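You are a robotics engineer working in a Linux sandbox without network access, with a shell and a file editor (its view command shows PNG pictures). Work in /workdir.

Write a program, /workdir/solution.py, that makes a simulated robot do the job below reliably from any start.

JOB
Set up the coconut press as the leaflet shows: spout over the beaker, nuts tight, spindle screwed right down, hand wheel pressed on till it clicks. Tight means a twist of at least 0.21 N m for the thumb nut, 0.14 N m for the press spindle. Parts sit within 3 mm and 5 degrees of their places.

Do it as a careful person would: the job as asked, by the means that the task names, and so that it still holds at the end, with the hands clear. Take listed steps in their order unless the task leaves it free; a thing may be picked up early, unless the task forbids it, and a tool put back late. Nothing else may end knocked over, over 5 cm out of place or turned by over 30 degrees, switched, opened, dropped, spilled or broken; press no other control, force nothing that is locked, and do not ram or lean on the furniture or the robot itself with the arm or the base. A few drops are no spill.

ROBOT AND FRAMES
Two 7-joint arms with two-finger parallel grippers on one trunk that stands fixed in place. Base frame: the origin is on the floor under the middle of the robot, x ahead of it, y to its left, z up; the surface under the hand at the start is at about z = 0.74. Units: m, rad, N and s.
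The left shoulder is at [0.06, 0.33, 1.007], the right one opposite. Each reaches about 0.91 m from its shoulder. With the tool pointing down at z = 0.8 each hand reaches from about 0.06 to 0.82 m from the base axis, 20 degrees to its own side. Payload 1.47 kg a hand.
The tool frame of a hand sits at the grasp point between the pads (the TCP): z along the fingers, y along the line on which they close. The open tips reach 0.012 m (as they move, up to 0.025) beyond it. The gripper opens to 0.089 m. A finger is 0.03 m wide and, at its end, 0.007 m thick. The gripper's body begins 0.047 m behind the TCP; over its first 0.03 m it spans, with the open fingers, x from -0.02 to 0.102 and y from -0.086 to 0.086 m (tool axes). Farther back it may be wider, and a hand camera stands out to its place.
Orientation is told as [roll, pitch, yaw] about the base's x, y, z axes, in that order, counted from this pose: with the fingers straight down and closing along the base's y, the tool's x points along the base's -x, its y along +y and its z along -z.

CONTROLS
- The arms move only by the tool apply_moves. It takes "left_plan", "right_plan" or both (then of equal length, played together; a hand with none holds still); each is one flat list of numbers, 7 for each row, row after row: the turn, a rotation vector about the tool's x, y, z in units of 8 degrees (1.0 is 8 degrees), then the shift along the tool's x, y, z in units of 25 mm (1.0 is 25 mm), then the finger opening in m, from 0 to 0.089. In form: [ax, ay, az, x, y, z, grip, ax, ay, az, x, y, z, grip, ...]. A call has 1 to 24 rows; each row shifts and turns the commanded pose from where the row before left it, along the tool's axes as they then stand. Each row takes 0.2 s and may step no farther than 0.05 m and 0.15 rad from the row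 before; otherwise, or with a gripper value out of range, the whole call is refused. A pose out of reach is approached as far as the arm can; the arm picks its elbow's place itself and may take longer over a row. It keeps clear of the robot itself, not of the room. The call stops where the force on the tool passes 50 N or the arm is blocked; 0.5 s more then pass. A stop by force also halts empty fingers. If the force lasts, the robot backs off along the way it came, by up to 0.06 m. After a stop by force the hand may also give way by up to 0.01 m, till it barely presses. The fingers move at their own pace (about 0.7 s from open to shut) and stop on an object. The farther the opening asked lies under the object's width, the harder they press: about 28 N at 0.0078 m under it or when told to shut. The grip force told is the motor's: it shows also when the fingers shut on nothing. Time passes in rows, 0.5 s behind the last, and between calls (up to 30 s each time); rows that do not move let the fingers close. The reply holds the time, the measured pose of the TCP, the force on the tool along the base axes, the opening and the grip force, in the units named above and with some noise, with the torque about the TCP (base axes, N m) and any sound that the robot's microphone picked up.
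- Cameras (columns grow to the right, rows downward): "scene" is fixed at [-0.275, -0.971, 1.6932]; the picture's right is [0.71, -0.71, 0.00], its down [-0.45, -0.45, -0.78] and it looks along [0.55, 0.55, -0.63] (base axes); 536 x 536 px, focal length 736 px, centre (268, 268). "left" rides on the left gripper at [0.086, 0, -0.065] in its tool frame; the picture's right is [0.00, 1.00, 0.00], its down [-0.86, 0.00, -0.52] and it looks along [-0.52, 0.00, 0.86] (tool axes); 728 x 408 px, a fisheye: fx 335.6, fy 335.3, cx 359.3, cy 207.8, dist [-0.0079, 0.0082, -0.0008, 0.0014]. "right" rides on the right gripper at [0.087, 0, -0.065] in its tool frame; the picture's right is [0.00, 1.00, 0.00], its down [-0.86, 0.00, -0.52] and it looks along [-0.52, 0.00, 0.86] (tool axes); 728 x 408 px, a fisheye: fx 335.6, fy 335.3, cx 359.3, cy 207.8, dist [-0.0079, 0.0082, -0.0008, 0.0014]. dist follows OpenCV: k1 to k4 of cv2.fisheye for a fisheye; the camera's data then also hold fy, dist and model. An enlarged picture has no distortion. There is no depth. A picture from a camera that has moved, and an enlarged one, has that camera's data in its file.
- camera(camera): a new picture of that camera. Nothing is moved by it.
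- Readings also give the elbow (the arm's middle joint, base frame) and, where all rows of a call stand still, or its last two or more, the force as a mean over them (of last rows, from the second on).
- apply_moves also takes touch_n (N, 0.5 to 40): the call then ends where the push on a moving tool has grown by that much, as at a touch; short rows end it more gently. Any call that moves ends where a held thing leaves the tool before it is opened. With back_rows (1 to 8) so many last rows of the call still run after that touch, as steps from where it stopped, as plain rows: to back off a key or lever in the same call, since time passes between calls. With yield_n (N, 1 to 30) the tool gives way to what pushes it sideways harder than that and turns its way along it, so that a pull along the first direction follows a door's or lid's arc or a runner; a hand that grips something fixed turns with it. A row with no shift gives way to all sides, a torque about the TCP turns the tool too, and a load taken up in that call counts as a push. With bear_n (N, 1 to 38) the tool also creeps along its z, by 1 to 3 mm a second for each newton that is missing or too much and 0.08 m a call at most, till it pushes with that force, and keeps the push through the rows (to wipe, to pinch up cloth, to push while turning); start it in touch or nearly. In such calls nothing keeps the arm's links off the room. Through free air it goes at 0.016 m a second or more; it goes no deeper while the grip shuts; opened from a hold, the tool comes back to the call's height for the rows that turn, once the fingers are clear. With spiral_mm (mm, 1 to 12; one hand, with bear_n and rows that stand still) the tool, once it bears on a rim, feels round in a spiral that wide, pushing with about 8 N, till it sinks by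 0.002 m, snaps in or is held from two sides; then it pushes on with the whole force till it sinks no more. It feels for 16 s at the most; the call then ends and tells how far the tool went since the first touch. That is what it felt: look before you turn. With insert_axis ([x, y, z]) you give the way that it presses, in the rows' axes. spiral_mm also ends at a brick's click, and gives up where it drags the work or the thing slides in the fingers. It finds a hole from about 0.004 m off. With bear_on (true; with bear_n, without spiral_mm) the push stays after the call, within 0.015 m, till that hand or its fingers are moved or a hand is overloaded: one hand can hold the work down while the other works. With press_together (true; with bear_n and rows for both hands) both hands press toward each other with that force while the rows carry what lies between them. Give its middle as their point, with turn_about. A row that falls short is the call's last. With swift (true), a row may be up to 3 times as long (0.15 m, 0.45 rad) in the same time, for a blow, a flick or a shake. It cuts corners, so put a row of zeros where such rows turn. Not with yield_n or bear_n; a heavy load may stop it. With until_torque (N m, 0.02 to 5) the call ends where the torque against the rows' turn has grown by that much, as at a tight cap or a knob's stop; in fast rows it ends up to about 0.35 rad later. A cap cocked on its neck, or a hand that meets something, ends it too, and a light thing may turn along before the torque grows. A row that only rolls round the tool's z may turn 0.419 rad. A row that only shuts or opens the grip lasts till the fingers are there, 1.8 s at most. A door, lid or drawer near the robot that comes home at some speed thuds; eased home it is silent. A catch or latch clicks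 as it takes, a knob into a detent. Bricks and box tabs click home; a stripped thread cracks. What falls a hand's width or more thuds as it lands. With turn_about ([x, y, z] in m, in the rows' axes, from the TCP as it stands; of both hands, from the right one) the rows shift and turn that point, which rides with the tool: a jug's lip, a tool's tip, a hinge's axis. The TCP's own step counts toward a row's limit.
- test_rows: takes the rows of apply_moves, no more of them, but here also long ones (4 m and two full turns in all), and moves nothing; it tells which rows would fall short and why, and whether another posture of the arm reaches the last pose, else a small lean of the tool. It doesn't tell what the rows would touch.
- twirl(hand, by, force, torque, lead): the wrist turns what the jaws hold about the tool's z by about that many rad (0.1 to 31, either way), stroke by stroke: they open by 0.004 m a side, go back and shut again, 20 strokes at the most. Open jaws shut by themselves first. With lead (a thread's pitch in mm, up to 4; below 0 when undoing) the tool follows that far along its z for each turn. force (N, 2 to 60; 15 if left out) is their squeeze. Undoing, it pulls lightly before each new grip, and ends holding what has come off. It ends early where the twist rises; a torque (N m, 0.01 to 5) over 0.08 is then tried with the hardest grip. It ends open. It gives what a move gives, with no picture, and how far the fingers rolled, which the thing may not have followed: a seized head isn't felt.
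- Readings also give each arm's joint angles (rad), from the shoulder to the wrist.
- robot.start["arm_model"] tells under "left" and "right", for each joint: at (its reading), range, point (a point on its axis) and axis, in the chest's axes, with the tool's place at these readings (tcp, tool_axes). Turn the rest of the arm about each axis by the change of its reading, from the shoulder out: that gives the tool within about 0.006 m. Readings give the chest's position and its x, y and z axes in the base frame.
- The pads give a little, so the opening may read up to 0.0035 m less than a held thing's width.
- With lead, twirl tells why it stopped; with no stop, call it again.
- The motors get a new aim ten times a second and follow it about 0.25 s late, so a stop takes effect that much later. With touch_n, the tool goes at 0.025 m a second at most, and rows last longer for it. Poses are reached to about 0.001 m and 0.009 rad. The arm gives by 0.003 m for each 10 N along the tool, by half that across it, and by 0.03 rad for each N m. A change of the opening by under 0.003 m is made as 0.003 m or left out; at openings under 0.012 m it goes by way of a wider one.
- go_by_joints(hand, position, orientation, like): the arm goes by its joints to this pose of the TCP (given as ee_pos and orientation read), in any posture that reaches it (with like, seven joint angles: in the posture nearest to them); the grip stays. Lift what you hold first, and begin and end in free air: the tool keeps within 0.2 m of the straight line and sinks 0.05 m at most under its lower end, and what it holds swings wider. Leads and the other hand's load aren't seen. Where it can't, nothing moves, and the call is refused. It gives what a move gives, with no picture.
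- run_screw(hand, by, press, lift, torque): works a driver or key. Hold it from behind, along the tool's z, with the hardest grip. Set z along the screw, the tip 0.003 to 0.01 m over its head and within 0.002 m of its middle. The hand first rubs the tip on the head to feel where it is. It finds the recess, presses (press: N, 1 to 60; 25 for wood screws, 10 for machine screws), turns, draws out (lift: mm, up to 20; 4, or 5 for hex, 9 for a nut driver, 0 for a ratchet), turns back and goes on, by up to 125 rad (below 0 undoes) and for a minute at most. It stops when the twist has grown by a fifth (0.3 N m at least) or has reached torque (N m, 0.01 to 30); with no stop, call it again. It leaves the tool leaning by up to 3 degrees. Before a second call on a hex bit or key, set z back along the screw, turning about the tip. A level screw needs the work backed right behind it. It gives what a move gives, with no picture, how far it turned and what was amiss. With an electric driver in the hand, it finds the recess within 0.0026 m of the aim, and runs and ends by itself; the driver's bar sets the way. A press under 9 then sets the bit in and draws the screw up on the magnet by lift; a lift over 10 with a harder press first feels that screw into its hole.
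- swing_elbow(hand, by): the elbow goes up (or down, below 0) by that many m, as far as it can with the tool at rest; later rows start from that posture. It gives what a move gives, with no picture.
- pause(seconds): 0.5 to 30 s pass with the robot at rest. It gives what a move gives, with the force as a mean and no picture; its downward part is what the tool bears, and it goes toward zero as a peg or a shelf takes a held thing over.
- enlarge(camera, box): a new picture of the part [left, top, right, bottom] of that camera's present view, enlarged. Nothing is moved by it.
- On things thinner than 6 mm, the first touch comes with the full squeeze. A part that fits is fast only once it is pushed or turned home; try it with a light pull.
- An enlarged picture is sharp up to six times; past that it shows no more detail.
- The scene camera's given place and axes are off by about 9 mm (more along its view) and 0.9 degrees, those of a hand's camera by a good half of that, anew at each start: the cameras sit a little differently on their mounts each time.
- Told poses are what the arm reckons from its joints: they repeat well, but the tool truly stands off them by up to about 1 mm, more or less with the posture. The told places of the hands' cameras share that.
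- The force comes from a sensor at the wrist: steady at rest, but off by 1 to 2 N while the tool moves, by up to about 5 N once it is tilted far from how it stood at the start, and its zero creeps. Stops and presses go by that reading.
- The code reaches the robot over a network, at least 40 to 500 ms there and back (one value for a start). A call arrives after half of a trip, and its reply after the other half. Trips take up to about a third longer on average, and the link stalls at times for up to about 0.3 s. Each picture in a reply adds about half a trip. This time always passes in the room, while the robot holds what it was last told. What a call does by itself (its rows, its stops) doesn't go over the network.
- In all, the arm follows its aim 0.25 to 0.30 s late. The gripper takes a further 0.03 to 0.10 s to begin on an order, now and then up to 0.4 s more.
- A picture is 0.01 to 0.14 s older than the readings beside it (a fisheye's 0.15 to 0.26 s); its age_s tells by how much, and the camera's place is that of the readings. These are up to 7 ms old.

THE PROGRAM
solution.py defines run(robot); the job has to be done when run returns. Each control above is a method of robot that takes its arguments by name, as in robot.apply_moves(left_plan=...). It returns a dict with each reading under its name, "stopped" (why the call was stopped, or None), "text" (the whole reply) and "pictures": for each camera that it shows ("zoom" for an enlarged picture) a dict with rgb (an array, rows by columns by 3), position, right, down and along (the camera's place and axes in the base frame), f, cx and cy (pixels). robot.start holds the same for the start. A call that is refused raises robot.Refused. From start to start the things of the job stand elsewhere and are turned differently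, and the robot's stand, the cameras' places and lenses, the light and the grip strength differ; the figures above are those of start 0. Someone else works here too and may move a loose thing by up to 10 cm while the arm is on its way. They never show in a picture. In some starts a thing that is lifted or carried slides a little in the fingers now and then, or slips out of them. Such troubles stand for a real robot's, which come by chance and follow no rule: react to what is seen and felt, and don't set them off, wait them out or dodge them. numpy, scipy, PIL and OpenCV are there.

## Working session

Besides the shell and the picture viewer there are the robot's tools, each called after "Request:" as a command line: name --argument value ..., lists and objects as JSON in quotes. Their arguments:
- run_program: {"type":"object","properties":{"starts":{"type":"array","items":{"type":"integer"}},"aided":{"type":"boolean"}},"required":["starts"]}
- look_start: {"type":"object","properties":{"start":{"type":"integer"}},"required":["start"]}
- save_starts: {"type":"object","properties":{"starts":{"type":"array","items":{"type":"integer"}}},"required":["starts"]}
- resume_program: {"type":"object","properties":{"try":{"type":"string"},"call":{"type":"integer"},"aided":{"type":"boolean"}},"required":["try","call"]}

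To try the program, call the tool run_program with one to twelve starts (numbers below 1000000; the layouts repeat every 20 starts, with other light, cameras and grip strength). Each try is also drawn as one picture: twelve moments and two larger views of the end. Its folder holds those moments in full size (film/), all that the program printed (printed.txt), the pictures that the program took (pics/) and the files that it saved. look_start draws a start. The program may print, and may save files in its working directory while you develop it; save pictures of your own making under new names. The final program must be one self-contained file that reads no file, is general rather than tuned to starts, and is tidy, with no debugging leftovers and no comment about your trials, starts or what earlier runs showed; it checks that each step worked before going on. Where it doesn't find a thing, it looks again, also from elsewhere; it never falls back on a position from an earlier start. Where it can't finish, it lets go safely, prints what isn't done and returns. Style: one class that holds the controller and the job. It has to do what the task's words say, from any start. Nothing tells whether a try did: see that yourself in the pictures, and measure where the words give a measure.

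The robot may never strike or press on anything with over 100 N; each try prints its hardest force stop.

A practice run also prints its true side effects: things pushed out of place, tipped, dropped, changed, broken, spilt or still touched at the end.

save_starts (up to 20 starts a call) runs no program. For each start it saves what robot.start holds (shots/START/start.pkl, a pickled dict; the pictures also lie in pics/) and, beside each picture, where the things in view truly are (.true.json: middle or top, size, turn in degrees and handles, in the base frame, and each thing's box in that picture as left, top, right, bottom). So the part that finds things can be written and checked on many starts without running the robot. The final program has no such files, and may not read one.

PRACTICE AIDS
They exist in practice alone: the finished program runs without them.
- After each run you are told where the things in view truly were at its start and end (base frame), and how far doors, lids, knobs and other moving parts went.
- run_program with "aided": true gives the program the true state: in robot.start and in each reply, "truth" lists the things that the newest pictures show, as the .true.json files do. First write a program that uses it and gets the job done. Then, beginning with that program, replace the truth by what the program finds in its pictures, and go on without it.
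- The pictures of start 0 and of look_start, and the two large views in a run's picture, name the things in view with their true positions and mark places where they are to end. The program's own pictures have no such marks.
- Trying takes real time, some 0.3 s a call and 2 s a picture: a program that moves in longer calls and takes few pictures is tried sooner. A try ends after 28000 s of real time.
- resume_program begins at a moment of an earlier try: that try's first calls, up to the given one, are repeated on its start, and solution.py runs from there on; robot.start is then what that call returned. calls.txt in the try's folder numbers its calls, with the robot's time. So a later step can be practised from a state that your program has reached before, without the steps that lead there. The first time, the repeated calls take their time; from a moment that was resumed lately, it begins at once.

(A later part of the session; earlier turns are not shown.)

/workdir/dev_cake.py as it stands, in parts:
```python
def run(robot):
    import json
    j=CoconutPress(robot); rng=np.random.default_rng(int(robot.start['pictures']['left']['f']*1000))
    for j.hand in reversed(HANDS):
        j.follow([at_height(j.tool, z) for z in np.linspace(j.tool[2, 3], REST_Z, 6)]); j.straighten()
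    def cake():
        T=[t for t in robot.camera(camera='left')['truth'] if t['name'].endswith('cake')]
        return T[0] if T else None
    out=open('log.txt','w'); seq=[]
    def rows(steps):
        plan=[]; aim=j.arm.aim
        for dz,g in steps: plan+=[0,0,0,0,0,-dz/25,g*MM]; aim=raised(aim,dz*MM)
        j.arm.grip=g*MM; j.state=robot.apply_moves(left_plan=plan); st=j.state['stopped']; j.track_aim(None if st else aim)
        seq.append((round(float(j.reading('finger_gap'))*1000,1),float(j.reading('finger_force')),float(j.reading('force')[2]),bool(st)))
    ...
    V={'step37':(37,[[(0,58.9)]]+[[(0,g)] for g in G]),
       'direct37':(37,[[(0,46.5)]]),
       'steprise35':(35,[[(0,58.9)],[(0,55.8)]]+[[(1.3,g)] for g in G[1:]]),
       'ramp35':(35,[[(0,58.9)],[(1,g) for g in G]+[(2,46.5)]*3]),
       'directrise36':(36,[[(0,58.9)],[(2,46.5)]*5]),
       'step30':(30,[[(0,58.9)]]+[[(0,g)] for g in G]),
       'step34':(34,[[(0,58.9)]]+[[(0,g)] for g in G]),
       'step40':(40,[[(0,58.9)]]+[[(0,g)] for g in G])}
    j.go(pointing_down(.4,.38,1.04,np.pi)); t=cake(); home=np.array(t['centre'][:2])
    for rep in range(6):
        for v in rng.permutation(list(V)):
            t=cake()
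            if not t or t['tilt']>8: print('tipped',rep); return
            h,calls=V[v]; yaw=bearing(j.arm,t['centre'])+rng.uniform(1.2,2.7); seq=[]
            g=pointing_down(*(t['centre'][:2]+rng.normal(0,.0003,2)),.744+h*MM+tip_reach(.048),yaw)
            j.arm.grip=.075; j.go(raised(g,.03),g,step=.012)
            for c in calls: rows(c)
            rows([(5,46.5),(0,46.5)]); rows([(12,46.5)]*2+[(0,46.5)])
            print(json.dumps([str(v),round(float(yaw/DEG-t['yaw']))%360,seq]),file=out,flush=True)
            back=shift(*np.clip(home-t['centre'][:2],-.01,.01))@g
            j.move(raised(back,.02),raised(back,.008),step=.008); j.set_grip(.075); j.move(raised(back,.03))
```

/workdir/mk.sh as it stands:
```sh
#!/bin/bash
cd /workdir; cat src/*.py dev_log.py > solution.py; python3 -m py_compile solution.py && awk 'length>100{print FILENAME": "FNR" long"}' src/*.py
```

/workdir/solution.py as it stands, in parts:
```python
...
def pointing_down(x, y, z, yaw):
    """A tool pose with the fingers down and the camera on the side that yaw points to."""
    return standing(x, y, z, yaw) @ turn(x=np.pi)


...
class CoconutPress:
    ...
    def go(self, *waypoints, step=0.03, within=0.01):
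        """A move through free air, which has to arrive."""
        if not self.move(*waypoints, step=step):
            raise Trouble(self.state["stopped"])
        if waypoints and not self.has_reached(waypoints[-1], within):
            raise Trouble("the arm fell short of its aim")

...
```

Request:
run_program --starts '[109,119,110,47,46,22,18,2]' --aided true

```text
start 109: the program ran to its end; ended at 657 s after 522 calls; force stops 0; side effects: press cake broken; picture: runs/034_start109/film.png
truly, at the start (base frame, m): coconut press base middle [0.406, 0.087, 0.838], turned 87.0 degrees; milk beaker middle [0.366, 0.258, 0.76], turned -14.0 degrees; spout pan middle [0.584, 0.323, 0.753], turned -98.0 degrees; press basket middle [0.757, 0.391, 0.771], turned 138.0 degrees; grated coconut cake middle [0.435, 0.491, 0.768], turned -63.0 degrees; pressing plate middle [0.597, 0.084, 0.759], turned 141.0 degrees; cross bar middle [0.582, -0.282, 0.75], turned -81.0 degrees; thumb nut middle [0.465, -0.176, 0.748], turned -109.0 degrees; thumb nut middle [0.369, -0.253, 0.748], turned 151.0 degrees; press spindle middle [0.386, -0.095, 0.752], turned 107.0 degrees; hand wheel middle [0.474, -0.312, 0.756], turned -149.0 degrees; spindle holder middle [0.525, -0.11, 0.755], turned -90.0 degrees; coconut dish middle [0.435, 0.491, 0.745], turned -63.0 degrees
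truly, at the end (base frame, m): coconut press base middle [0.406, 0.087, 0.838], turned 87.0 degrees; milk beaker middle [0.366, 0.258, 0.76], turned -14.0 degrees; spout pan middle [0.584, 0.323, 0.753], turned -98.0 degrees; press basket middle [0.757, 0.391, 0.771], turned 138.0 degrees; grated coconut cake middle [0.435, 0.491, 0.768], turned -46.0 degrees; pressing plate middle [0.597, 0.084, 0.759], turned 141.0 degrees; cross bar middle [0.582, -0.282, 0.75], turned -81.0 degrees; thumb nut middle [0.465, -0.176, 0.748], turned -109.0 degrees; thumb nut middle [0.369, -0.253, 0.748], turned 151.0 degrees; press spindle middle [0.386, -0.095, 0.752], turned 107.0 degrees; hand wheel middle [0.474, -0.312, 0.756], turned -149.0 degrees; coconut dish middle [0.437, 0.491, 0.745], turned -63.0 degrees

start 119: the program ran to its end; ended at 669 s after 522 calls; force stops 0; side effects: none; picture: runs/034_start119/film.png
truly, at the start (base frame, m): coconut press base middle [0.573, 0.007, 0.838], turned 167.0 degrees; milk beaker middle [0.39, 0.122, 0.76], turned 125.0 degrees; spout pan middle [0.596, 0.221, 0.753], turned 4.0 degrees; press basket middle [0.724, 0.391, 0.771], turned 158.0 degrees; grated coconut cake middle [0.407, 0.272, 0.768], turned -109.0 degrees; pressing plate middle [0.387, -0.193, 0.759], turned -179.0 degrees; cross bar middle [0.68, -0.27, 0.75], turned 106.0 degrees; thumb nut middle [0.42, -0.288, 0.748], turned 65.0 degrees; thumb nut middle [0.385, -0.378, 0.748], turned -106.0 degrees; press spindle middle [0.525, -0.161, 0.752], turned -20.0 degrees; hand wheel middle [0.491, -0.385, 0.756], turned -99.0 degrees; coconut dish middle [0.407, 0.272, 0.745], turned -109.0 degrees; spindle holder middle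 [0.525, -0.21, 0.755], turned -90.0 degrees
truly, at the end (base frame, m): coconut press base middle [0.573, 0.007, 0.838], turned 167.0 degrees; milk beaker middle [0.39, 0.122, 0.76], turned 125.0 degrees; spout pan middle [0.596, 0.221, 0.753], turned 4.0 degrees; press basket middle [0.724, 0.391, 0.771], turned 158.0 degrees; grated coconut cake middle [0.407, 0.273, 0.768], turned -97.0 degrees; pressing plate middle [0.387, -0.193, 0.759], turned -179.0 degrees; cross bar middle [0.68, -0.27, 0.75], turned 106.0 degrees; thumb nut middle [0.42, -0.288, 0.748], turned 65.0 degrees; thumb nut middle [0.385, -0.378, 0.748], turned -106.0 degrees; press spindle middle [0.525, -0.161, 0.752], turned -20.0 degrees; hand wheel middle [0.491, -0.385, 0.756], turned -99.0 degrees; coconut dish middle [0.412, 0.274, 0.745], turned -109.0 degrees; leaflet middle [0.812, 0.073, 0.873], turned -90.0 degrees

start 110: the program ran to its end; ended at 709 s after 522 calls; force stops 0; side effects: none; picture: runs/034_start110/film.png
truly, at the start (base frame, m): coconut press base middle [0.545, 0.026, 0.838], turned -13.0 degrees; milk beaker middle [0.555, 0.194, 0.76], turned 169.0 degrees; spout pan middle [0.595, 0.333, 0.753], turned -169.0 degrees; press basket middle [0.439, 0.537, 0.771], turned -113.0 degrees; grated coconut cake middle [0.418, 0.387, 0.768], turned -99.0 degrees; pressing plate middle [0.333, 0.09, 0.759], turned -69.0 degrees; cross bar middle [0.634, -0.359, 0.75], turned -5.0 degrees; thumb nut middle [0.371, -0.304, 0.748], turned 57.0 degrees; thumb nut middle [0.458, -0.272, 0.748], turned 125.0 degrees; press spindle middle [0.381, -0.145, 0.752], turned 125.0 degrees; hand wheel middle [0.643, -0.271, 0.756], turned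 84.0 degrees; spindle holder middle [0.525, -0.16, 0.755], turned -90.0 degrees; coconut dish middle [0.418, 0.387, 0.745], turned -99.0 degrees; leaflet middle [0.8, 0.135, 0.873], turned -88.0 degrees
truly, at the end (base frame, m): coconut press base middle [0.545, 0.026, 0.838], turned -13.0 degrees; milk beaker middle [0.555, 0.194, 0.76], turned 169.0 degrees; spout pan middle [0.595, 0.333, 0.753], turned -169.0 degrees; press basket middle [0.439, 0.537, 0.771], turned -113.0 degrees; grated coconut cake middle [0.418, 0.388, 0.768], turned -82.0 degrees; pressing plate middle [0.333, 0.09, 0.759], turned -69.0 degrees; cross bar middle [0.634, -0.359, 0.75], turned -5.0 degrees; thumb nut middle [0.371, -0.304, 0.748], turned 57.0 degrees; thumb nut middle [0.458, -0.272, 0.748], turned 125.0 degrees; press spindle middle [0.381, -0.145, 0.752], turned 125.0 degrees; hand wheel middle [0.643, -0.271, 0.756], turned 84.0 degrees; coconut dish middle [0.424, 0.39, 0.745], turned -99.0 degrees; leaflet middle [0.8, 0.135, 0.873], turned -88.0 degrees

start 47: the program ran to its end; ended at 664 s after 522 calls; force stops 0; side effects: none; picture: runs/034_start47/film.png
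truly, at the start (base frame, m): coconut press base middle [0.493, 0.111, 0.838], turned 3.0 degrees; milk beaker middle [0.339, 0.258, 0.76], turned 111.0 degrees; spout pan middle [0.484, 0.31, 0.753], turned -70.0 degrees; press basket middle [0.502, 0.535, 0.771], turned -83.0 degrees; grated coconut cake middle [0.303, 0.426, 0.768], turned -86.0 degrees; pressing plate middle [0.284, 0.163, 0.759], turned -4.0 degrees; cross bar middle [0.54, -0.251, 0.75], turned 98.0 degrees; thumb nut middle [0.304, -0.244, 0.748], turned -87.0 degrees; thumb nut middle [0.333, -0.295, 0.748], turned 88.0 degrees; press spindle middle [0.319, -0.096, 0.752], turned -31.0 degrees; hand wheel middle [0.441, -0.27, 0.756], turned 127.0 degrees; spindle holder middle [0.425, -0.16, 0.755], turned -90.0 degrees; leaflet middle [0.74, 0.179, 0.873], turned -89.0 degrees; coconut dish middle [0.303, 0.426, 0.745], turned -86.0 degrees
truly, at the end (base frame, m): coconut press base middle [0.493, 0.111, 0.838], turned 3.0 degrees; milk beaker middle [0.339, 0.258, 0.76], turned 111.0 degrees; spout pan middle [0.484, 0.31, 0.753], turned -70.0 degrees; press basket middle [0.502, 0.535, 0.771], turned -83.0 degrees; grated coconut cake middle [0.303, 0.426, 0.768], turned -76.0 degrees; pressing plate middle [0.284, 0.163, 0.759], turned -4.0 degrees; cross bar middle [0.54, -0.251, 0.75], turned 98.0 degrees; thumb nut middle [0.304, -0.244, 0.748], turned -87.0 degrees; thumb nut middle [0.333, -0.295, 0.748], turned 88.0 degrees; press spindle middle [0.319, -0.096, 0.752], turned -31.0 degrees; hand wheel middle [0.441, -0.27, 0.756], turned 127.0 degrees; coconut dish middle [0.305, 0.427, 0.745], turned -86.0 degrees

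start 46: the program ran to its end; ended at 616 s after 522 calls; force stops 0; side effects: none; picture: runs/034_start46/film.png
truly, at the start (base frame, m): coconut press base middle [0.542, -0.057, 0.838], turned -98.0 degrees; milk beaker middle [0.487, 0.14, 0.76], turned 157.0 degrees; spout pan middle [0.636, 0.142, 0.753], turned 103.0 degrees; press basket middle [0.602, 0.29, 0.771], turned 62.0 degrees; grated coconut cake middle [0.449, 0.288, 0.768], turned -102.0 degrees; pressing plate middle [0.367, -0.134, 0.759], turned -166.0 degrees; cross bar middle [0.664, -0.331, 0.75], turned -86.0 degrees; thumb nut middle [0.436, -0.329, 0.748], turned 152.0 degrees; thumb nut middle [0.403, -0.425, 0.748], turned 113.0 degrees; press spindle middle [0.497, -0.179, 0.752], turned 176.0 degrees; hand wheel middle [0.568, -0.364, 0.756], turned 91.0 degrees; spindle holder middle [0.525, -0.26, 0.755], turned -90.0 degrees; coconut dish middle [0.449, 0.288, 0.745], turned -102.0 degrees
truly, at the end (base frame, m): coconut press base middle [0.542, -0.057, 0.838], turned -98.0 degrees; milk beaker middle [0.487, 0.14, 0.76], turned 157.0 degrees; spout pan middle [0.636, 0.142, 0.753], turned 103.0 degrees; press basket middle [0.602, 0.29, 0.771], turned 62.0 degrees; grated coconut cake middle [0.449, 0.289, 0.768], turned -99.0 degrees; pressing plate middle [0.367, -0.134, 0.759], turned -166.0 degrees; cross bar middle [0.664, -0.331, 0.75], turned -86.0 degrees; thumb nut middle [0.436, -0.329, 0.748], turned 152.0 degrees; thumb nut middle [0.403, -0.425, 0.748], turned 113.0 degrees; press spindle middle [0.497, -0.179, 0.752], turned 176.0 degrees; hand wheel middle [0.568, -0.364, 0.756], turned 91.0 degrees; coconut dish middle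 [0.452, 0.29, 0.745], turned -102.0 degrees; leaflet middle [0.841, 0.081, 0.873], turned -90.0 degrees; spindle holder middle [0.525, -0.26, 0.755], turned -90.0 degrees

start 22: the program ran to its end; ended at 653 s after 522 calls; force stops 0; side effects: press cake broken; picture: runs/034_start22/film.png
truly, at the start (base frame, m): coconut press base middle [0.401, 0.006, 0.838], turned 104.0 degrees; milk beaker middle [0.331, 0.232, 0.76], turned -166.0 degrees; spout pan middle [0.505, 0.271, 0.753], turned -18.0 degrees; press basket middle [0.485, 0.445, 0.771], turned -172.0 degrees; grated coconut cake middle [0.339, 0.358, 0.768], turned -83.0 degrees; pressing plate middle [0.34, -0.312, 0.759], turned -170.0 degrees; cross bar middle [0.567, -0.134, 0.75], turned 93.0 degrees; thumb nut middle [0.248, -0.192, 0.748], turned -66.0 degrees; thumb nut middle [0.303, -0.445, 0.748], turned 24.0 degrees; press spindle middle [0.482, -0.205, 0.752], turned -76.0 degrees; hand wheel middle [0.454, -0.4, 0.756], turned -32.0 degrees; spindle holder middle [0.425, -0.21, 0.755], turned -90.0 degrees; leaflet middle [0.728, 0.021, 0.873], turned -83.0 degrees; coconut dish middle [0.339, 0.358, 0.745], turned -83.0 degrees
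truly, at the end (base frame, m): coconut press base middle [0.401, 0.006, 0.838], turned 104.0 degrees; milk beaker middle [0.331, 0.232, 0.76], turned -166.0 degrees; spout pan middle [0.505, 0.271, 0.753], turned -18.0 degrees; press basket middle [0.485, 0.445, 0.771], turned -172.0 degrees; grated coconut cake middle [0.338, 0.358, 0.768], turned -94.0 degrees; pressing plate middle [0.34, -0.312, 0.759], turned -170.0 degrees; cross bar middle [0.567, -0.134, 0.75], turned 93.0 degrees; thumb nut middle [0.248, -0.192, 0.748], turned -66.0 degrees; thumb nut middle [0.303, -0.445, 0.748], turned 24.0 degrees; press spindle middle [0.482, -0.205, 0.752], turned -76.0 degrees; hand wheel middle [0.454, -0.4, 0.756], turned -32.0 degrees; coconut dish middle [0.337, 0.356, 0.745], turned -83.0 degrees

start 18: the program ran to its end; ended at 668 s after 522 calls; force stops 0; side effects: none; picture: runs/034_start18/film.png
truly, at the start (base frame, m): coconut press base middle [0.552, 0.055, 0.838], turned -62.0 degrees; milk beaker middle [0.351, 0.047, 0.76], turned 114.0 degrees; spout pan middle [0.607, 0.286, 0.753], turned -88.0 degrees; press basket middle [0.72, 0.421, 0.771], turned 11.0 degrees; grated coconut cake middle [0.427, 0.294, 0.768], turned -88.0 degrees; pressing plate middle [0.372, -0.155, 0.759], turned -110.0 degrees; cross bar middle [0.649, -0.208, 0.75], turned 110.0 degrees; thumb nut middle [0.374, -0.264, 0.748], turned 143.0 degrees; thumb nut middle [0.446, -0.308, 0.748], turned -46.0 degrees; press spindle middle [0.543, -0.105, 0.752], turned -95.0 degrees; hand wheel middle [0.543, -0.297, 0.756], turned -59.0 degrees; spindle holder middle [0.492, -0.157, 0.755], turned -58.0 degrees; coconut dish middle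 [0.427, 0.294, 0.745], turned -88.0 degrees; leaflet middle [0.849, 0.04, 0.873], turned -82.0 degrees
truly, at the end (base frame, m): coconut press base middle [0.552, 0.055, 0.838], turned -62.0 degrees; milk beaker middle [0.351, 0.047, 0.76], turned 114.0 degrees; spout pan middle [0.607, 0.286, 0.753], turned -88.0 degrees; press basket middle [0.72, 0.421, 0.771], turned 11.0 degrees; grated coconut cake middle [0.428, 0.294, 0.768], turned -95.0 degrees; pressing plate middle [0.372, -0.155, 0.759], turned -110.0 degrees; cross bar middle [0.649, -0.208, 0.75], turned 110.0 degrees; thumb nut middle [0.374, -0.264, 0.748], turned 143.0 degrees; thumb nut middle [0.446, -0.308, 0.748], turned -46.0 degrees; press spindle middle [0.543, -0.105, 0.752], turned -95.0 degrees; hand wheel middle [0.543, -0.297, 0.756], turned -59.0 degrees; coconut dish middle [0.433, 0.295, 0.745], turned -88.0 degrees

start 2: the program ran to its end; ended at 675 s after 522 calls; force stops 0; side effects: none; picture: runs/034_start2/film.png
truly, at the start (base frame, m): coconut press base middle [0.401, 0.006, 0.838], turned 104.0 degrees; milk beaker middle [0.331, 0.232, 0.76], turned -166.0 degrees; spout pan middle [0.505, 0.271, 0.753], turned -18.0 degrees; press basket middle [0.485, 0.445, 0.771], turned -172.0 degrees; grated coconut cake middle [0.339, 0.358, 0.768], turned -83.0 degrees; pressing plate middle [0.34, -0.312, 0.759], turned -170.0 degrees; cross bar middle [0.567, -0.134, 0.75], turned 93.0 degrees; thumb nut middle [0.248, -0.192, 0.748], turned -66.0 degrees; thumb nut middle [0.303, -0.446, 0.748], turned 24.0 degrees; press spindle middle [0.482, -0.205, 0.752], turned -76.0 degrees; hand wheel middle [0.454, -0.4, 0.756], turned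 -32.0 degrees; spindle holder middle [0.425, -0.21, 0.755], turned -90.0 degrees; coconut dish middle [0.339, 0.358, 0.745], turned -83.0 degrees; leaflet middle [0.728, 0.021, 0.873], turned -83.0 degrees
truly, at the end (base frame, m): coconut press base middle [0.401, 0.006, 0.838], turned 104.0 degrees; milk beaker middle [0.331, 0.232, 0.76], turned -166.0 degrees; spout pan middle [0.505, 0.271, 0.753], turned -18.0 degrees; press basket middle [0.485, 0.445, 0.771], turned -172.0 degrees; grated coconut cake middle [0.34, 0.358, 0.768], turned -83.0 degrees; pressing plate middle [0.34, -0.312, 0.759], turned -170.0 degrees; cross bar middle [0.567, -0.134, 0.75], turned 93.0 degrees; thumb nut middle [0.248, -0.192, 0.748], turned -66.0 degrees; thumb nut middle [0.303, -0.446, 0.748], turned 24.0 degrees; press spindle middle [0.482, -0.205, 0.752], turned -76.0 degrees; hand wheel middle [0.454, -0.4, 0.756], turned -32.0 degrees; coconut dish middle [0.344, 0.358, 0.745], turned -83.0 degrees
```

```bash
cd /workdir && ./mk.sh; cat > ck2.py <<'E'
import glob,json,sys,collections,numpy as np
R=collections.defaultdict(list)
for f in sorted(glob.glob(f'runs/{sys.argv[1]}*/log.txt')):
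    for i,l in enumerate(open(f)):
        v,yaw,seq=json.loads(l); s=np.array(seq,float)
        bad=s[:,1].max()>5.5 or s[-1,1]<1.0 or (s[:,3]*(s[:,0]<52.3)).any()
        R[v].append((bad,s[:,3].any(),s[-1,1],s[:,2].max(),s[-1,0]))
        if bad: print(f[9:-8],i,v,yaw,' '.join(f'{a}/{b}/{c}'+'!'*d for a,b,c,d in seq if a<55.3))
for v,r in sorted(R.items()):
    r=np.array(r,float); print(v,len(r),'bad',r[:,0].sum(),'alarm',r[:,1].sum(),'F %.1f min %.1f  Fz %.1f gap %.1f'%(np.median(r[:,2]),r[:,2].min(),np.median(r[:,3]),np.median(r[:,4])))
E
python3 ck2.py 034 | tail -70
```

```text
start2 29 step30 192 52.8/0.0/0.7 47.3/19.2/0.7 46.9/0.7/-0.2! 46.9/1.6/-0.1 46.9/2.0/-0.3
start2 31 step34 180 52.4/0.0/0.2 49.9/0.7/0.6 47.3/1.4/0.1! 47.3/0.9/-0.3 47.3/1.0/-0.2
start2 32 step34 221 53.2/0.0/0.4 49.5/1.9/1.5 47.5/4.3/2.0! 46.9/1.1/-0.4 46.9/1.8/-0.3
start2 34 step40 170 53.2/0.2/0.4 49.5/1.3/1.3 48.4/5.8/1.2! 46.9/2.2/-0.5 46.9/1.6/-0.5
start2 35 steprise35 220 52.8/0.0/0.4 49.5/0.3/0.1! 47.3/1.1/0.2! 47.3/0.8/-0.2 47.3/1.7/-0.5
start2 36 step37 169 52.4/0.0/0.5 48.8/1.0/1.6 48.4/6.2/0.9! 47.3/1.9/-0.7 47.3/1.8/-0.5
start2 38 direct37 197 49.3/0.7/0.5! 46.0/2.0/-0.7 46.0/1.9/-0.2
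start2 39 step30 178 52.8/0.5/0.6 48.0/1.3/0.8 46.9/1.5/0.6! 46.9/1.2/-0.3 46.9/0.8/-0.2
start2 40 directrise36 240 47.5/6.5/-0.5! 46.4/2.3/-0.4 46.4/1.9/-0.7
start2 41 step34 190 53.2/0.0/0.4 49.3/0.8/0.9 46.9/0.7/-0.6! 46.9/1.4/-0.3 46.9/1.0/-0.4
start2 46 step30 232 53.2/0.1/0.7 49.5/0.4/1.0 47.3/3.5/0.6! 46.4/2.1/-0.2 46.4/1.7/-0.4
start2 47 step37 238 52.4/0.1/0.6 49.9/1.3/1.4 47.3/1.0/-0.1! 47.3/1.4/-0.1 47.3/1.6/-0.3
start22 1 ramp35 241 47.9/4.5/1.4! 47.3/1.4/-0.8 47.3/2.3/-0.8
start22 5 step30 213 53.2/0.2/0.3 49.3/1.9/1.5 48.6/6.6/0.0! 47.3/2.7/-0.6 47.3/2.0/-0.8
start22 6 step34 177 51.1/2.0/1.1 50.0/1.2/0.5! 47.9/5.4/0.1! 46.9/1.4/-0.9 46.9/2.0/-0.9
start22 7 step40 232 52.8/0.0/0.2 46.5/17.5/1.5 46.9/1.8/0.1 46.5/1.5/-1.0 46.5/1.5/-0.8
start22 12 step37 212 52.8/0.4/0.0 50.4/0.2/0.1! 46.5/2.4/0.5 45.8/2.3/-1.3 46.5/1.6/-1.1
start22 16 step30 177 52.8/0.0/-0.1 50.4/3.6/1.0! 46.5/2.3/0.5 46.5/2.4/-0.9 46.5/2.0/-0.9
start22 18 step37 233 52.8/0.1/-0.4 51.4/0.0/-0.5! 46.5/7.9/-0.1 46.9/1.0/-1.5! 46.5/1.0/-1.2
start22 21 step34 213 52.8/0.0/-0.4 49.3/7.7/-0.5 47.3/2.3/-1.0! 47.3/1.5/-1.5 47.3/2.3/-1.4
start22 29 step30 191 52.8/0.0/-0.9 47.9/14.4/1.5 49.3/8.7/-0.5! 46.9/2.3/-1.5 46.9/2.2/-1.3
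start22 37 ramp35 243 47.6/4.4/0.7! 45.8/0.0/-0.4 45.8/0.0/-0.7!
start22 39 step30 188 52.8/0.1/-0.3 50.0/1.1/-0.4! 46.9/2.5/0.5 46.9/1.9/-1.2 46.9/1.9/-1.3
start22 40 directrise36 246 46.9/1.9/-1.2! 46.9/1.6/-1.1 46.9/1.8/-1.6
start22 41 step34 197 52.8/0.1/-0.5 49.3/1.2/0.4 47.3/1.3/-0.6! 46.9/1.7/-1.4 46.9/0.9/-1.2
start22 42 ramp35 244 47.6/2.2/-0.9! 47.3/1.3/-1.4 47.3/1.8/-1.3
start22 44 step40 237 52.8/0.1/0.0 50.0/1.9/0.2! 44.4/21.1/-0.1 47.3/3.2/-0.8! 46.9/1.6/-1.4
start46 1 ramp35 245 49.2/8.2/-0.4! 46.5/0.1/-0.3! 46.5/0.0/-0.3
start46 2 step37 230 52.9/0.0/-0.3 48.8/7.9/0.4 47.1/2.1/0.2 47.1/1.7/-1.3 47.1/1.9/-1.1
start46 7 step40 233 52.9/0.0/-0.5 49.2/9.3/-0.4 46.0/3.8/0.0 46.0/2.2/-1.2 46.0/2.4/-1.1
start46 9 step34 197 52.4/6.7/0.8 48.3/2.2/0.0 48.8/7.6/2.3! 47.1/2.4/-1.1 47.1/2.4/-1.3
start46 11 ramp35 236 49.7/1.2/-0.4! 46.0/2.2/-1.2 46.0/2.5/-1.1
start46 12 step37 212 52.4/0.7/0.0 50.4/2.2/-0.2! 46.5/3.2/1.0 46.5/2.9/-1.0 46.5/2.7/-1.2
start46 17 ramp35 175 47.1/3.0/-0.5! 46.7/2.6/-1.2 46.7/2.3/-1.0
start46 20 directrise36 230 47.1/1.1/-1.4! 47.1/1.6/-1.3 47.1/1.3/-1.3
start46 24 step40 179 52.9/0.1/-0.4 48.1/2.0/0.0 47.1/1.5/-1.1! 47.1/1.2/-1.3 47.1/0.9/-1.3
start46 29 step30 189 52.9/0.1/-0.6 49.9/1.3/-0.4! 46.0/2.7/0.9 46.0/3.0/-1.3 46.0/2.8/-1.3
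start46 32 step34 216 52.9/0.3/-0.2 49.2/7.9/0.5 45.5/3.9/0.8! 45.5/2.6/-1.0 45.5/3.1/-0.9
start46 37 ramp35 231 49.2/0.7/-0.1! 46.7/2.0/-1.1 46.7/1.8/-1.1
start46 39 step30 179 52.9/0.1/-0.3 49.9/1.6/-0.1! 46.5/2.2/0.3 46.5/1.7/-0.9 46.5/1.6/-1.0
start46 42 ramp35 237 47.1/2.7/1.2! 46.7/1.6/-1.0 46.7/1.7/-0.9
start46 43 steprise35 223 52.9/0.0/-0.2 48.3/10.9/-0.3 47.6/3.6/-0.3! 46.7/1.9/-0.9 46.7/2.0/-1.1
start46 44 step40 229 52.9/0.1/0.0 49.9/0.4/0.2! 46.5/3.2/1.1 46.0/1.6/-1.2 46.0/2.0/-1.1
start46 46 step30 235 52.9/0.0/0.0 48.8/7.4/0.5 47.1/2.1/1.4 47.1/1.6/-0.8 47.1/1.4/-0.9
start47 2 step37 242 52.9/1.2/0.5 50.8/4.9/0.1! 44.6/21.6/4.9 47.5/5.7/-0.7! 46.4/1.7/-0.9
start47 6 step34 194 52.9/0.3/0.6 50.4/1.5/-0.3! 47.9/2.4/0.1! 48.2/5.1/0.8! 47.2/2.1/-1.1
start47 11 ramp35 247 47.2/1.3/0.2! 47.2/1.1/-1.0 47.2/1.2/-0.8
start47 16 step30 191 52.6/0.2/0.2 49.7/0.6/0.4 47.5/4.8/1.9! 46.8/1.7/-0.9 46.8/2.1/-0.8
start47 17 ramp35 186 47.5/2.0/-0.9! 47.2/1.0/-1.0 47.2/1.1/-1.0
start47 21 step34 220 52.6/0.2/0.1 49.7/0.8/0.3 47.2/0.7/-0.8! 47.2/1.2/-1.0 47.2/0.6/-1.0
start47 23 step40 199 52.9/0.2/-0.2 46.8/19.2/2.8 46.4/4.5/1.2 47.5/4.1/-0.2! 46.8/1.0/-1.2
start47 26 step37 222 52.9/0.0/-0.1 50.0/0.0/-0.1! 46.1/2.2/1.2 45.7/2.3/-1.1 45.7/2.0/-1.2
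start47 32 step34 222 53.3/0.1/-0.2 49.3/0.6/0.3 46.8/2.0/-0.6! 46.8/1.4/-1.2 46.8/1.8/-1.4
start47 33 directrise36 187 49.0/0.4/0.6! 45.7/0.0/-0.5 45.7/0.0/-0.3
start47 35 steprise35 227 55.1/0.1/-0.3 52.6/0.1/-0.2 49.7/0.7/-0.9 47.2/1.3/-0.8! 47.2/1.0/-1.2 47.2/0.4/-1.1
start47 37 ramp35 243 46.8/1.0/-1.2! 46.8/1.6/-1.1 47.2/1.8/-1.1
start47 38 direct37 209 46.8/1.3/0.4 46.8/0.7/-0.9 46.8/0.8/-1.2
start47 39 step30 188 52.6/0.2/-0.1 50.0/1.7/0.2! 46.8/1.5/-1.0! 46.8/1.8/-1.1 46.8/1.2/-1.2
start47 44 step40 237 52.9/0.1/-0.2 50.0/0.0/-0.1! 46.8/1.1/-1.1! 46.8/1.4/-1.1 46.8/1.3/-1.2
start47 45 direct37 244 48.2/4.7/1.2! 46.8/1.4/-1.0 46.8/1.7/-1.2
start47 46 step30 237 52.6/0.0/-0.1 50.0/1.3/-0.1! 45.4/16.1/-0.1 47.2/2.9/-0.6! 46.8/1.1/-1.0
start47 47 step37 245 52.9/0.0/-0.1 50.0/0.4/0.1! 46.1/2.1/1.3 46.1/1.7/-1.1 46.1/2.2/-1.0
direct37 48 bad 10.0 alarm 9.0 F 1.9 min 0.8  Fz 1.4 gap 46.8
directrise36 48 bad 10.0 alarm 10.0 F 1.7 min 0.0  Fz 0.2 gap 46.7
ramp35 48 bad 20.0 alarm 20.0 F 2.4 min 0.0  Fz 0.2 gap 46.5
step30 48 bad 32.0 alarm 30.0 F 1.8 min 0.0  Fz 1.0 gap 46.7
step34 48 bad 30.0 alarm 30.0 F 2.0 min 0.6  Fz 1.0 gap 46.8
step37 48 bad 29.0 alarm 27.0 F 1.9 min 0.0  Fz 1.2 gap 46.6
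step40 48 bad 23.0 alarm 20.0 F 2.2 min 0.7  Fz 1.2 gap 46.5
steprise35 48 bad 18.0 alarm 18.0 F 2.2 min 0.4  Fz 0.2 gap 46.5
```

```bash
cd /workdir && cat > ck3.py <<'E'
import glob,json,sys,collections,numpy as np
R=[]
for f in sorted(glob.glob(f'runs/{sys.argv[1]}*/log.txt')):
    o=''; F=[]
    for i,l in enumerate(open(f)):
        v,yaw,seq=json.loads(l); s=np.array(seq,float)
        bad=s[:,1].max()>5.5 or (s[:,3]*(s[:,0]<52.3)).any()
        R.append((yaw,bad,v)); o+='X' if bad else '.'; F.append(s[-1,1])
    print(f[9:-8].ljust(9),o,np.round([np.median(F[i:i+6]) for i in range(0,len(F),6)],1))
for y in range(0,360,5):
    r=[b for a,b,v in R if y<=a<y+5 and v.startswith('step')]
    if r: print(y,f'{sum(r)}/{len(r)}',end='; ')
E
python3 ck3.py 034; echo; head -8 runs/034_start2/log.txt | cut -c1-250
```

```text
start109  X..X..X..X...XXXX.XX..XXX.X.XXX.X...X..XXX.X..XX [2.2 1.8 1.4 1.4 1.5 1.7 1.2 1.5]
start110  X.X.X...XX..XXX.XXX..X.X.XX..X.XX..XXXXXXX..X.X. [2.4 2.2 1.5 1.9 2.1 1.9 1.8 1.6]
start119  ..X..XXXX.X.XXX.X.XX.X..XXX..X.XX..X....XX..X.X. [2.7 2.3 2.6 2.6 2.4 2.2 2.3 2.4]
start18   .XX....X.X.XX........X..XX...........X...XX.X.XX [3.  3.  2.9 2.6 2.1 2.2 2.6 2.1]
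start2    XXX.XX.XXX..XXXXXXX..XX..XX..X.XX.XXX.XXXX....XX [1.8 1.7 1.4 1.6 2.1 1.8 1.8 2. ]
start22   .X...XXX....X...X.X..X.......X.......X.XXXX.X... [2.2 2.  2.1 2.2 2.  1.8 1.6 1.9]
start46   .XX....X.X.XX....X..X...X....X..X....X.X..XXX.X. [2.7 2.4 2.3 2.3 2.  2.6 1.8 1.9]
start47   ..X...X....X....XX...X.X..X.....XX.X.X.X....XXXX [1.8 1.9 1.8 1.5 1.9 1.6 1.5 1.7]
150 1/2; 155 0/2; 160 3/5; 165 6/11; 170 4/9; 175 9/21; 180 4/8; 185 7/9; 190 7/13; 195 10/18; 200 6/11; 205 4/7; 210 11/17; 215 10/22; 220 15/21; 225 6/12; 230 12/17; 235 12/19; 240 3/7; 245 2/7; 250 0/1; 255 0/1; 
["steprise35", 200, [[58.7, 0.0, 0.2, false], [56.1, 0.1, 0.2, false], [50.4, 19.2, 0.1, false], [49.9, 0.8, -0.9, false], [44.0, 20.3, -0.2, false], [46.9, 3.5, -0.4, true], [46.4, 2.3, -0.7, false]]]
["ramp35", 240, [[59.2, 0.2, 0.2, false], [46.4, 7.1, -0.5, true], [46.9, 2.2, -1.0, false], [46.9, 1.9, -0.7, false]]]
["step37", 225, [[58.7, 0.1, 0.4, false], [56.1, 0.0, 0.2, false], [52.8, 0.0, 0.3, false], [45.1, 14.0, 1.5, false], [46.9, 2.2, 0.7, false], [46.9, 1.8, -0.4, false], [46.9, 1.4, -0.6, false]]]
["direct37", 194, [[44.9, 4.1, 1.9, false], [44.9, 3.7, -0.9, false], [44.9, 3.8, -0.8, false]]]
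["directrise36", 211, [[58.3, 0.1, 0.3, false], [46.4, 0.4, 2.8, true], [46.0, 0.0, 0.2, false], [46.0, 0.1, 0.6, false]]]
["step30", 215, [[58.3, 0.0, 0.3, false], [55.2, 0.1, 0.2, false], [52.4, 0.2, 0.4, false], [49.5, 1.1, 0.6, false], [47.5, 4.4, 0.8, true], [46.9, 1.4, -0.6, false], [46.9, 1.7, -0.5, false]]]
["step34", 177, [[58.7, 0.1, 0.2, false], [55.7, 0.0, 0.3, false], [52.8, 0.0, 0.2, false], [48.8, 1.0, 0.9, false], [46.4, 2.0, 1.0, false], [46.4, 1.8, -0.4, false], [46.4, 2.6, -0.7, false]]]
["step40", 231, [[58.3, 0.1, 0.4, false], [55.7, 0.0, 0.4, false], [52.4, 0.1, 0.5, false], [49.9, 0.5, 0.7, false], [47.3, 1.5, 0.2, true], [47.3, 0.9, -0.6, false], [47.3, 1.7, -0.7, false]]]
```

```bash
cd /workdir && python3 - <<'E'
s=open('dev_cake.py').read()
a=s.index("    V={"); b=s.index("    j.go(pointing_down(.4")
s=s[:a]+"""    V={f'd{g}_{h}':(h,[[(0,g)]]) for g,h in ((52,35),(51,35),(50,35),(49,35),(48,35),(46.5,35),(50,37),(51,30))}
    V['near50_35']=(35,[[(0,57)],[(0,50)]])
"""+s[b:]
s=s.replace("np.random.default_rng(int(robot.start['pictures']['left']['f']*1000))","np.random.default_rng(int(np.sum(robot.start['pictures']['left']['rgb'],dtype=np.int64)))")
s=s.replace("rows([(5,46.5),(0,46.5)]); rows([(12,46.5)]*2+[(0,46.5)])","w=c[-1][1]; rows([(5,w),(0,w)]); rows([(15,w),(40,w),(-25,w),(0,w)])")
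s=s.replace("range(6)","range(8)")
open('dev_cake.py','w').write(s)
E
cat src/*.py dev_cake.py > solution.py; python3 -m py_compile solution.py
```

```text
(no output)
```

Request:
run_program --starts '[109,119,110,22,18,2]' --aided true

```text
start 109: the program ran to its end; ended at 748 s after 590 calls; force stops 0; side effects: none; picture: runs/035_start109/film.png
truly, at the start (base frame, m): coconut press base middle [0.406, 0.087, 0.838], turned 87.0 degrees; milk beaker middle [0.366, 0.258, 0.76], turned -14.0 degrees; spout pan middle [0.584, 0.323, 0.753], turned -98.0 degrees; press basket middle [0.757, 0.391, 0.771], turned 138.0 degrees; grated coconut cake middle [0.435, 0.491, 0.768], turned -63.0 degrees; pressing plate middle [0.597, 0.084, 0.759], turned 141.0 degrees; cross bar middle [0.582, -0.282, 0.75], turned -81.0 degrees; thumb nut middle [0.465, -0.176, 0.748], turned -109.0 degrees; thumb nut middle [0.369, -0.253, 0.748], turned 151.0 degrees; press spindle middle [0.386, -0.095, 0.752], turned 107.0 degrees; hand wheel middle [0.474, -0.312, 0.756], turned -149.0 degrees; spindle holder middle [0.525, -0.11, 0.755], turned -90.0 degrees; coconut dish middle [0.435, 0.491, 0.745], turned -63.0 degrees
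truly, at the end (base frame, m): coconut press base middle [0.406, 0.087, 0.838], turned 87.0 degrees; milk beaker middle [0.366, 0.258, 0.76], turned -14.0 degrees; spout pan middle [0.584, 0.323, 0.753], turned -98.0 degrees; press basket middle [0.757, 0.391, 0.771], turned 138.0 degrees; grated coconut cake middle [0.435, 0.49, 0.768], turned -57.0 degrees; pressing plate middle [0.597, 0.084, 0.759], turned 141.0 degrees; cross bar middle [0.582, -0.282, 0.75], turned -81.0 degrees; thumb nut middle [0.465, -0.176, 0.748], turned -109.0 degrees; thumb nut middle [0.369, -0.253, 0.748], turned 151.0 degrees; press spindle middle [0.386, -0.095, 0.752], turned 107.0 degrees; hand wheel middle [0.474, -0.312, 0.756], turned -149.0 degrees; coconut dish middle [0.432, 0.484, 0.745], turned -63.0 degrees

start 119: the program ran to its end; ended at 752 s after 590 calls; force stops 0; side effects: none; picture: runs/035_start119/film.png
truly, at the start (base frame, m): coconut press base middle [0.573, 0.007, 0.838], turned 167.0 degrees; milk beaker middle [0.39, 0.122, 0.76], turned 125.0 degrees; spout pan middle [0.596, 0.221, 0.753], turned 4.0 degrees; press basket middle [0.724, 0.391, 0.771], turned 158.0 degrees; grated coconut cake middle [0.407, 0.272, 0.768], turned -109.0 degrees; pressing plate middle [0.387, -0.193, 0.759], turned -179.0 degrees; cross bar middle [0.68, -0.27, 0.75], turned 106.0 degrees; thumb nut middle [0.42, -0.288, 0.748], turned 65.0 degrees; thumb nut middle [0.385, -0.378, 0.748], turned -106.0 degrees; press spindle middle [0.525, -0.161, 0.752], turned -20.0 degrees; hand wheel middle [0.491, -0.385, 0.756], turned -99.0 degrees; coconut dish middle [0.407, 0.272, 0.745], turned -109.0 degrees; spindle holder middle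 [0.525, -0.21, 0.755], turned -90.0 degrees
truly, at the end (base frame, m): coconut press base middle [0.573, 0.007, 0.838], turned 167.0 degrees; milk beaker middle [0.39, 0.122, 0.76], turned 125.0 degrees; spout pan middle [0.596, 0.221, 0.753], turned 4.0 degrees; press basket middle [0.724, 0.391, 0.771], turned 158.0 degrees; grated coconut cake middle [0.407, 0.272, 0.768], turned -105.0 degrees; pressing plate middle [0.387, -0.193, 0.759], turned -179.0 degrees; cross bar middle [0.68, -0.27, 0.75], turned 106.0 degrees; thumb nut middle [0.42, -0.288, 0.748], turned 65.0 degrees; thumb nut middle [0.385, -0.378, 0.748], turned -106.0 degrees; press spindle middle [0.525, -0.161, 0.752], turned -20.0 degrees; hand wheel middle [0.491, -0.385, 0.756], turned -99.0 degrees; coconut dish middle [0.409, 0.273, 0.745], turned -109.0 degrees; leaflet middle [0.812, 0.073, 0.873], turned -90.0 degrees

start 110: the program ran to its end; ended at 808 s after 590 calls; force stops 0; side effects: none; picture: runs/035_start110/film.png
truly, at the start (base frame, m): coconut press base middle [0.545, 0.026, 0.838], turned -13.0 degrees; milk beaker middle [0.555, 0.194, 0.76], turned 169.0 degrees; spout pan middle [0.595, 0.333, 0.753], turned -169.0 degrees; press basket middle [0.439, 0.537, 0.771], turned -113.0 degrees; grated coconut cake middle [0.418, 0.387, 0.768], turned -99.0 degrees; pressing plate middle [0.333, 0.09, 0.759], turned -69.0 degrees; cross bar middle [0.634, -0.359, 0.75], turned -5.0 degrees; thumb nut middle [0.371, -0.304, 0.748], turned 57.0 degrees; thumb nut middle [0.458, -0.272, 0.748], turned 125.0 degrees; press spindle middle [0.381, -0.145, 0.752], turned 125.0 degrees; hand wheel middle [0.643, -0.271, 0.756], turned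 84.0 degrees; spindle holder middle [0.525, -0.16, 0.755], turned -90.0 degrees; coconut dish middle [0.418, 0.387, 0.745], turned -99.0 degrees; leaflet middle [0.8, 0.135, 0.873], turned -88.0 degrees
truly, at the end (base frame, m): coconut press base middle [0.545, 0.026, 0.838], turned -13.0 degrees; milk beaker middle [0.555, 0.194, 0.76], turned 169.0 degrees; spout pan middle [0.595, 0.333, 0.753], turned -169.0 degrees; press basket middle [0.439, 0.537, 0.771], turned -113.0 degrees; grated coconut cake middle [0.42, 0.389, 0.768], turned -98.0 degrees; pressing plate middle [0.333, 0.09, 0.759], turned -69.0 degrees; cross bar middle [0.634, -0.359, 0.75], turned -5.0 degrees; thumb nut middle [0.371, -0.304, 0.748], turned 57.0 degrees; thumb nut middle [0.458, -0.272, 0.748], turned 125.0 degrees; press spindle middle [0.381, -0.145, 0.752], turned 125.0 degrees; hand wheel middle [0.643, -0.271, 0.756], turned 84.0 degrees; coconut dish middle [0.439, 0.396, 0.745], turned -100.0 degrees

start 22: the program ran to its end; ended at 740 s after 590 calls; force stops 0; side effects: none; picture: runs/035_start22/film.png
truly, at the start (base frame, m): coconut press base middle [0.401, 0.006, 0.838], turned 104.0 degrees; milk beaker middle [0.331, 0.232, 0.76], turned -166.0 degrees; spout pan middle [0.505, 0.271, 0.753], turned -18.0 degrees; press basket middle [0.485, 0.445, 0.771], turned -172.0 degrees; grated coconut cake middle [0.339, 0.358, 0.768], turned -83.0 degrees; pressing plate middle [0.34, -0.312, 0.759], turned -170.0 degrees; cross bar middle [0.567, -0.134, 0.75], turned 93.0 degrees; thumb nut middle [0.248, -0.192, 0.748], turned -66.0 degrees; thumb nut middle [0.303, -0.445, 0.748], turned 24.0 degrees; press spindle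 middle [0.482, -0.205, 0.752], turned -76.0 degrees; hand wheel middle [0.454, -0.4, 0.756], turned -32.0 degrees; spindle holder middle [0.425, -0.21, 0.755], turned -90.0 degrees; leaflet middle [0.728, 0.021, 0.873], turned -83.0 degrees; coconut dish middle [0.339, 0.358, 0.745], turned -83.0 degrees
truly, at the end (base frame, m): coconut press base middle [0.401, 0.006, 0.838], turned 104.0 degrees; milk beaker middle [0.331, 0.232, 0.76], turned -166.0 degrees; spout pan middle [0.505, 0.271, 0.753], turned -18.0 degrees; press basket middle [0.485, 0.445, 0.771], turned -172.0 degrees; grated coconut cake middle [0.339, 0.358, 0.768], turned -63.0 degrees; pressing plate middle [0.34, -0.312, 0.759], turned -170.0 degrees; cross bar middle [0.567, -0.134, 0.75], turned 93.0 degrees; thumb nut middle [0.248, -0.192, 0.748], turned -66.0 degrees; thumb nut middle [0.303, -0.445, 0.748], turned 24.0 degrees; press spindle middle [0.482, -0.205, 0.752], turned -76.0 degrees; hand wheel middle [0.454, -0.4, 0.756], turned -32.0 degrees; coconut dish middle [0.321, 0.349, 0.745], turned -83.0 degrees

start 18: the program ran to its end; ended at 768 s after 590 calls; force stops 0; side effects: none; picture: runs/035_start18/film.png
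truly, at the start (base frame, m): coconut press base middle [0.552, 0.055, 0.838], turned -62.0 degrees; milk beaker middle [0.351, 0.047, 0.76], turned 114.0 degrees; spout pan middle [0.607, 0.286, 0.753], turned -88.0 degrees; press basket middle [0.72, 0.421, 0.771], turned 11.0 degrees; grated coconut cake middle [0.427, 0.294, 0.768], turned -88.0 degrees; pressing plate middle [0.372, -0.155, 0.759], turned -110.0 degrees; cross bar middle [0.649, -0.208, 0.75], turned 110.0 degrees; thumb nut middle [0.374, -0.264, 0.748], turned 143.0 degrees; thumb nut middle [0.446, -0.308, 0.748], turned -46.0 degrees; press spindle middle [0.543, -0.105, 0.752], turned -95.0 degrees; hand wheel middle [0.543, -0.297, 0.756], turned -59.0 degrees; spindle holder middle [0.492, -0.157, 0.755], turned -58.0 degrees; coconut dish middle [0.427, 0.294, 0.745], turned -88.0 degrees; leaflet middle [0.849, 0.04, 0.873], turned -82.0 degrees
truly, at the end (base frame, m): coconut press base middle [0.552, 0.055, 0.838], turned -62.0 degrees; milk beaker middle [0.351, 0.047, 0.76], turned 114.0 degrees; spout pan middle [0.607, 0.286, 0.753], turned -88.0 degrees; press basket middle [0.72, 0.421, 0.771], turned 11.0 degrees; grated coconut cake middle [0.43, 0.297, 0.768], turned -114.0 degrees; pressing plate middle [0.372, -0.155, 0.759], turned -110.0 degrees; cross bar middle [0.649, -0.208, 0.75], turned 110.0 degrees; thumb nut middle [0.374, -0.264, 0.748], turned 143.0 degrees; thumb nut middle [0.446, -0.308, 0.748], turned -46.0 degrees; press spindle middle [0.543, -0.105, 0.752], turned -95.0 degrees; hand wheel middle [0.543, -0.297, 0.756], turned -59.0 degrees; coconut dish middle [0.436, 0.298, 0.745], turned -88.0 degrees

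start 2: the program ran to its end; ended at 776 s after 590 calls; force stops 0; side effects: none; picture: runs/035_start2/film.png
truly, at the start (base frame, m): coconut press base middle [0.401, 0.006, 0.838], turned 104.0 degrees; milk beaker middle [0.331, 0.232, 0.76], turned -166.0 degrees; spout pan middle [0.505, 0.271, 0.753], turned -18.0 degrees; press basket middle [0.485, 0.445, 0.771], turned -172.0 degrees; grated coconut cake middle [0.339, 0.358, 0.768], turned -83.0 degrees; pressing plate middle [0.34, -0.312, 0.759], turned -170.0 degrees; cross bar middle [0.567, -0.134, 0.75], turned 93.0 degrees; thumb nut middle [0.248, -0.192, 0.748], turned -66.0 degrees; thumb nut middle [0.303, -0.446, 0.748], turned 24.0 degrees; press spindle middle [0.482, -0.205, 0.752], turned -76.0 degrees; hand wheel middle [0.454, -0.4, 0.756], turned -32.0 degrees; spindle holder middle [0.425, -0.21, 0.755], turned -90.0 degrees; coconut dish middle [0.339, 0.358, 0.745], turned -83.0 degrees; leaflet middle [0.728, 0.021, 0.873], turned -83.0 degrees
truly, at the end (base frame, m): coconut press base middle [0.401, 0.006, 0.838], turned 104.0 degrees; milk beaker middle [0.331, 0.232, 0.76], turned -166.0 degrees; spout pan middle [0.505, 0.271, 0.753], turned -18.0 degrees; press basket middle [0.485, 0.445, 0.771], turned -172.0 degrees; grated coconut cake middle [0.339, 0.357, 0.768], turned -91.0 degrees; pressing plate middle [0.34, -0.312, 0.759], turned -170.0 degrees; cross bar middle [0.567, -0.134, 0.75], turned 93.0 degrees; thumb nut middle [0.248, -0.192, 0.748], turned -66.0 degrees; thumb nut middle [0.303, -0.446, 0.748], turned 24.0 degrees; press spindle middle [0.482, -0.205, 0.752], turned -76.0 degrees; hand wheel middle [0.454,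 -0.4, 0.756], turned -32.0 degrees; coconut dish middle [0.344, 0.363, 0.745], turned -83.0 degrees
```

```bash
cd /workdir && ./mk.sh; cat > ck2.py <<'E'
import glob,json,sys,collections,numpy as np
R=collections.defaultdict(list)
for f in sorted(glob.glob(f'runs/{sys.argv[1]}*/log.txt')):
    for i,l in enumerate(open(f)):
        v,yaw,seq=json.loads(l); s=np.array(seq,float)
        R[v].append((s[:,1].max()>5.5,s[-3,3],s[-2:,3].any(),s[-1,1],s[-1,1]<.25,s[-1,0],np.ptp(s[-3:,0])>.9))
for v,r in sorted(R.items()):
    r=np.array(r,float); print(v,len(r),'spike',r[:,0].sum(),'alarm',r[:,1].sum(),'later',r[:,2].sum(),'wobble',r[:,6].sum(),'empty',r[:,4].sum(),'F',np.percentile(r[:,3],[10,50,90]).round(1),'gap',np.median(r[:,5]))
E
python3 ck2.py 035
```

```text
d46.5_35 48 spike 3.0 alarm 4.0 later 2.0 wobble 5.0 empty 0.0 F [1.6 2.5 3.6] gap 47.2
d48_35 48 spike 8.0 alarm 16.0 later 8.0 wobble 12.0 empty 3.0 F [1.  1.9 2.4] gap 48.1
d49_35 48 spike 0.0 alarm 2.0 later 2.0 wobble 3.0 empty 0.0 F [0.9 1.5 2.1] gap 49.2
d50_35 48 spike 3.0 alarm 8.0 later 8.0 wobble 5.0 empty 3.0 F [0.6 1.  1.8] gap 50.0
d50_37 48 spike 2.0 alarm 4.0 later 6.0 wobble 3.0 empty 6.0 F [0.2 1.  1.6] gap 49.95
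d51_30 48 spike 1.0 alarm 2.0 later 2.0 wobble 1.0 empty 10.0 F [0.1 0.8 1.5] gap 50.8
d51_35 48 spike 0.0 alarm 12.0 later 2.0 wobble 1.0 empty 11.0 F [0.1 0.7 1.2] gap 50.8
d52_35 48 spike 2.0 alarm 6.0 later 10.0 wobble 5.0 empty 23.0 F [0.  0.3 0.9] gap 51.9
near50_35 48 spike 2.0 alarm 6.0 later 6.0 wobble 7.0 empty 2.0 F [0.6 1.2 1.7] gap 49.9
```

```bash
cd /workdir && python3 - <<'E'
import glob,json,collections,numpy as np
for f in sorted(glob.glob('runs/035*/log.txt')):
    R=collections.defaultdict(str)
    for l in open(f):
        v,yaw,seq=json.loads(l); s=np.array(seq,float)
        R[v]+='S' if s[:,1].max()>5.5 else 'w' if np.ptp(s[-3:,0])>.9 else 'a' if s[-3,3] else '.'
    print(f[9:-8].ljust(9),*[R[v].ljust(9) for v in sorted(R)])
print(' '*9,*[v.ljust(9) for v in sorted(R)])
E
```

```text
start109  .a......  .....waS  ........  ...S.S..  ........  ........  aw...a..  ........  w.a.w... 
start110  ....S..S  awSS.aSw  ........  a.......  Sa......  ....a...  a......a  .....a..  ........ 
start119  ...w....  ...Sw.a.  ........  a.a.a..a  ..waa...  ........  .a.a....  ........  ....w..a 
start18   .a......  ......a.  .....w..  ........  ........  ........  .......a  ..wa.wa.  S....... 
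start2    w.......  .aSw..S.  .a.a....  aa..aS..  ........  S....a..  .a....a.  ........  w....... 
start22   ......S.  w...S...  w..w....  .w.....w  S.......  ........  ..a...a.  ...aS.wS  .S..w... 
          d46.5_35  d48_35    d49_35    d50_35    d50_37    d51_30    d51_35    d52_35    near50_35
```

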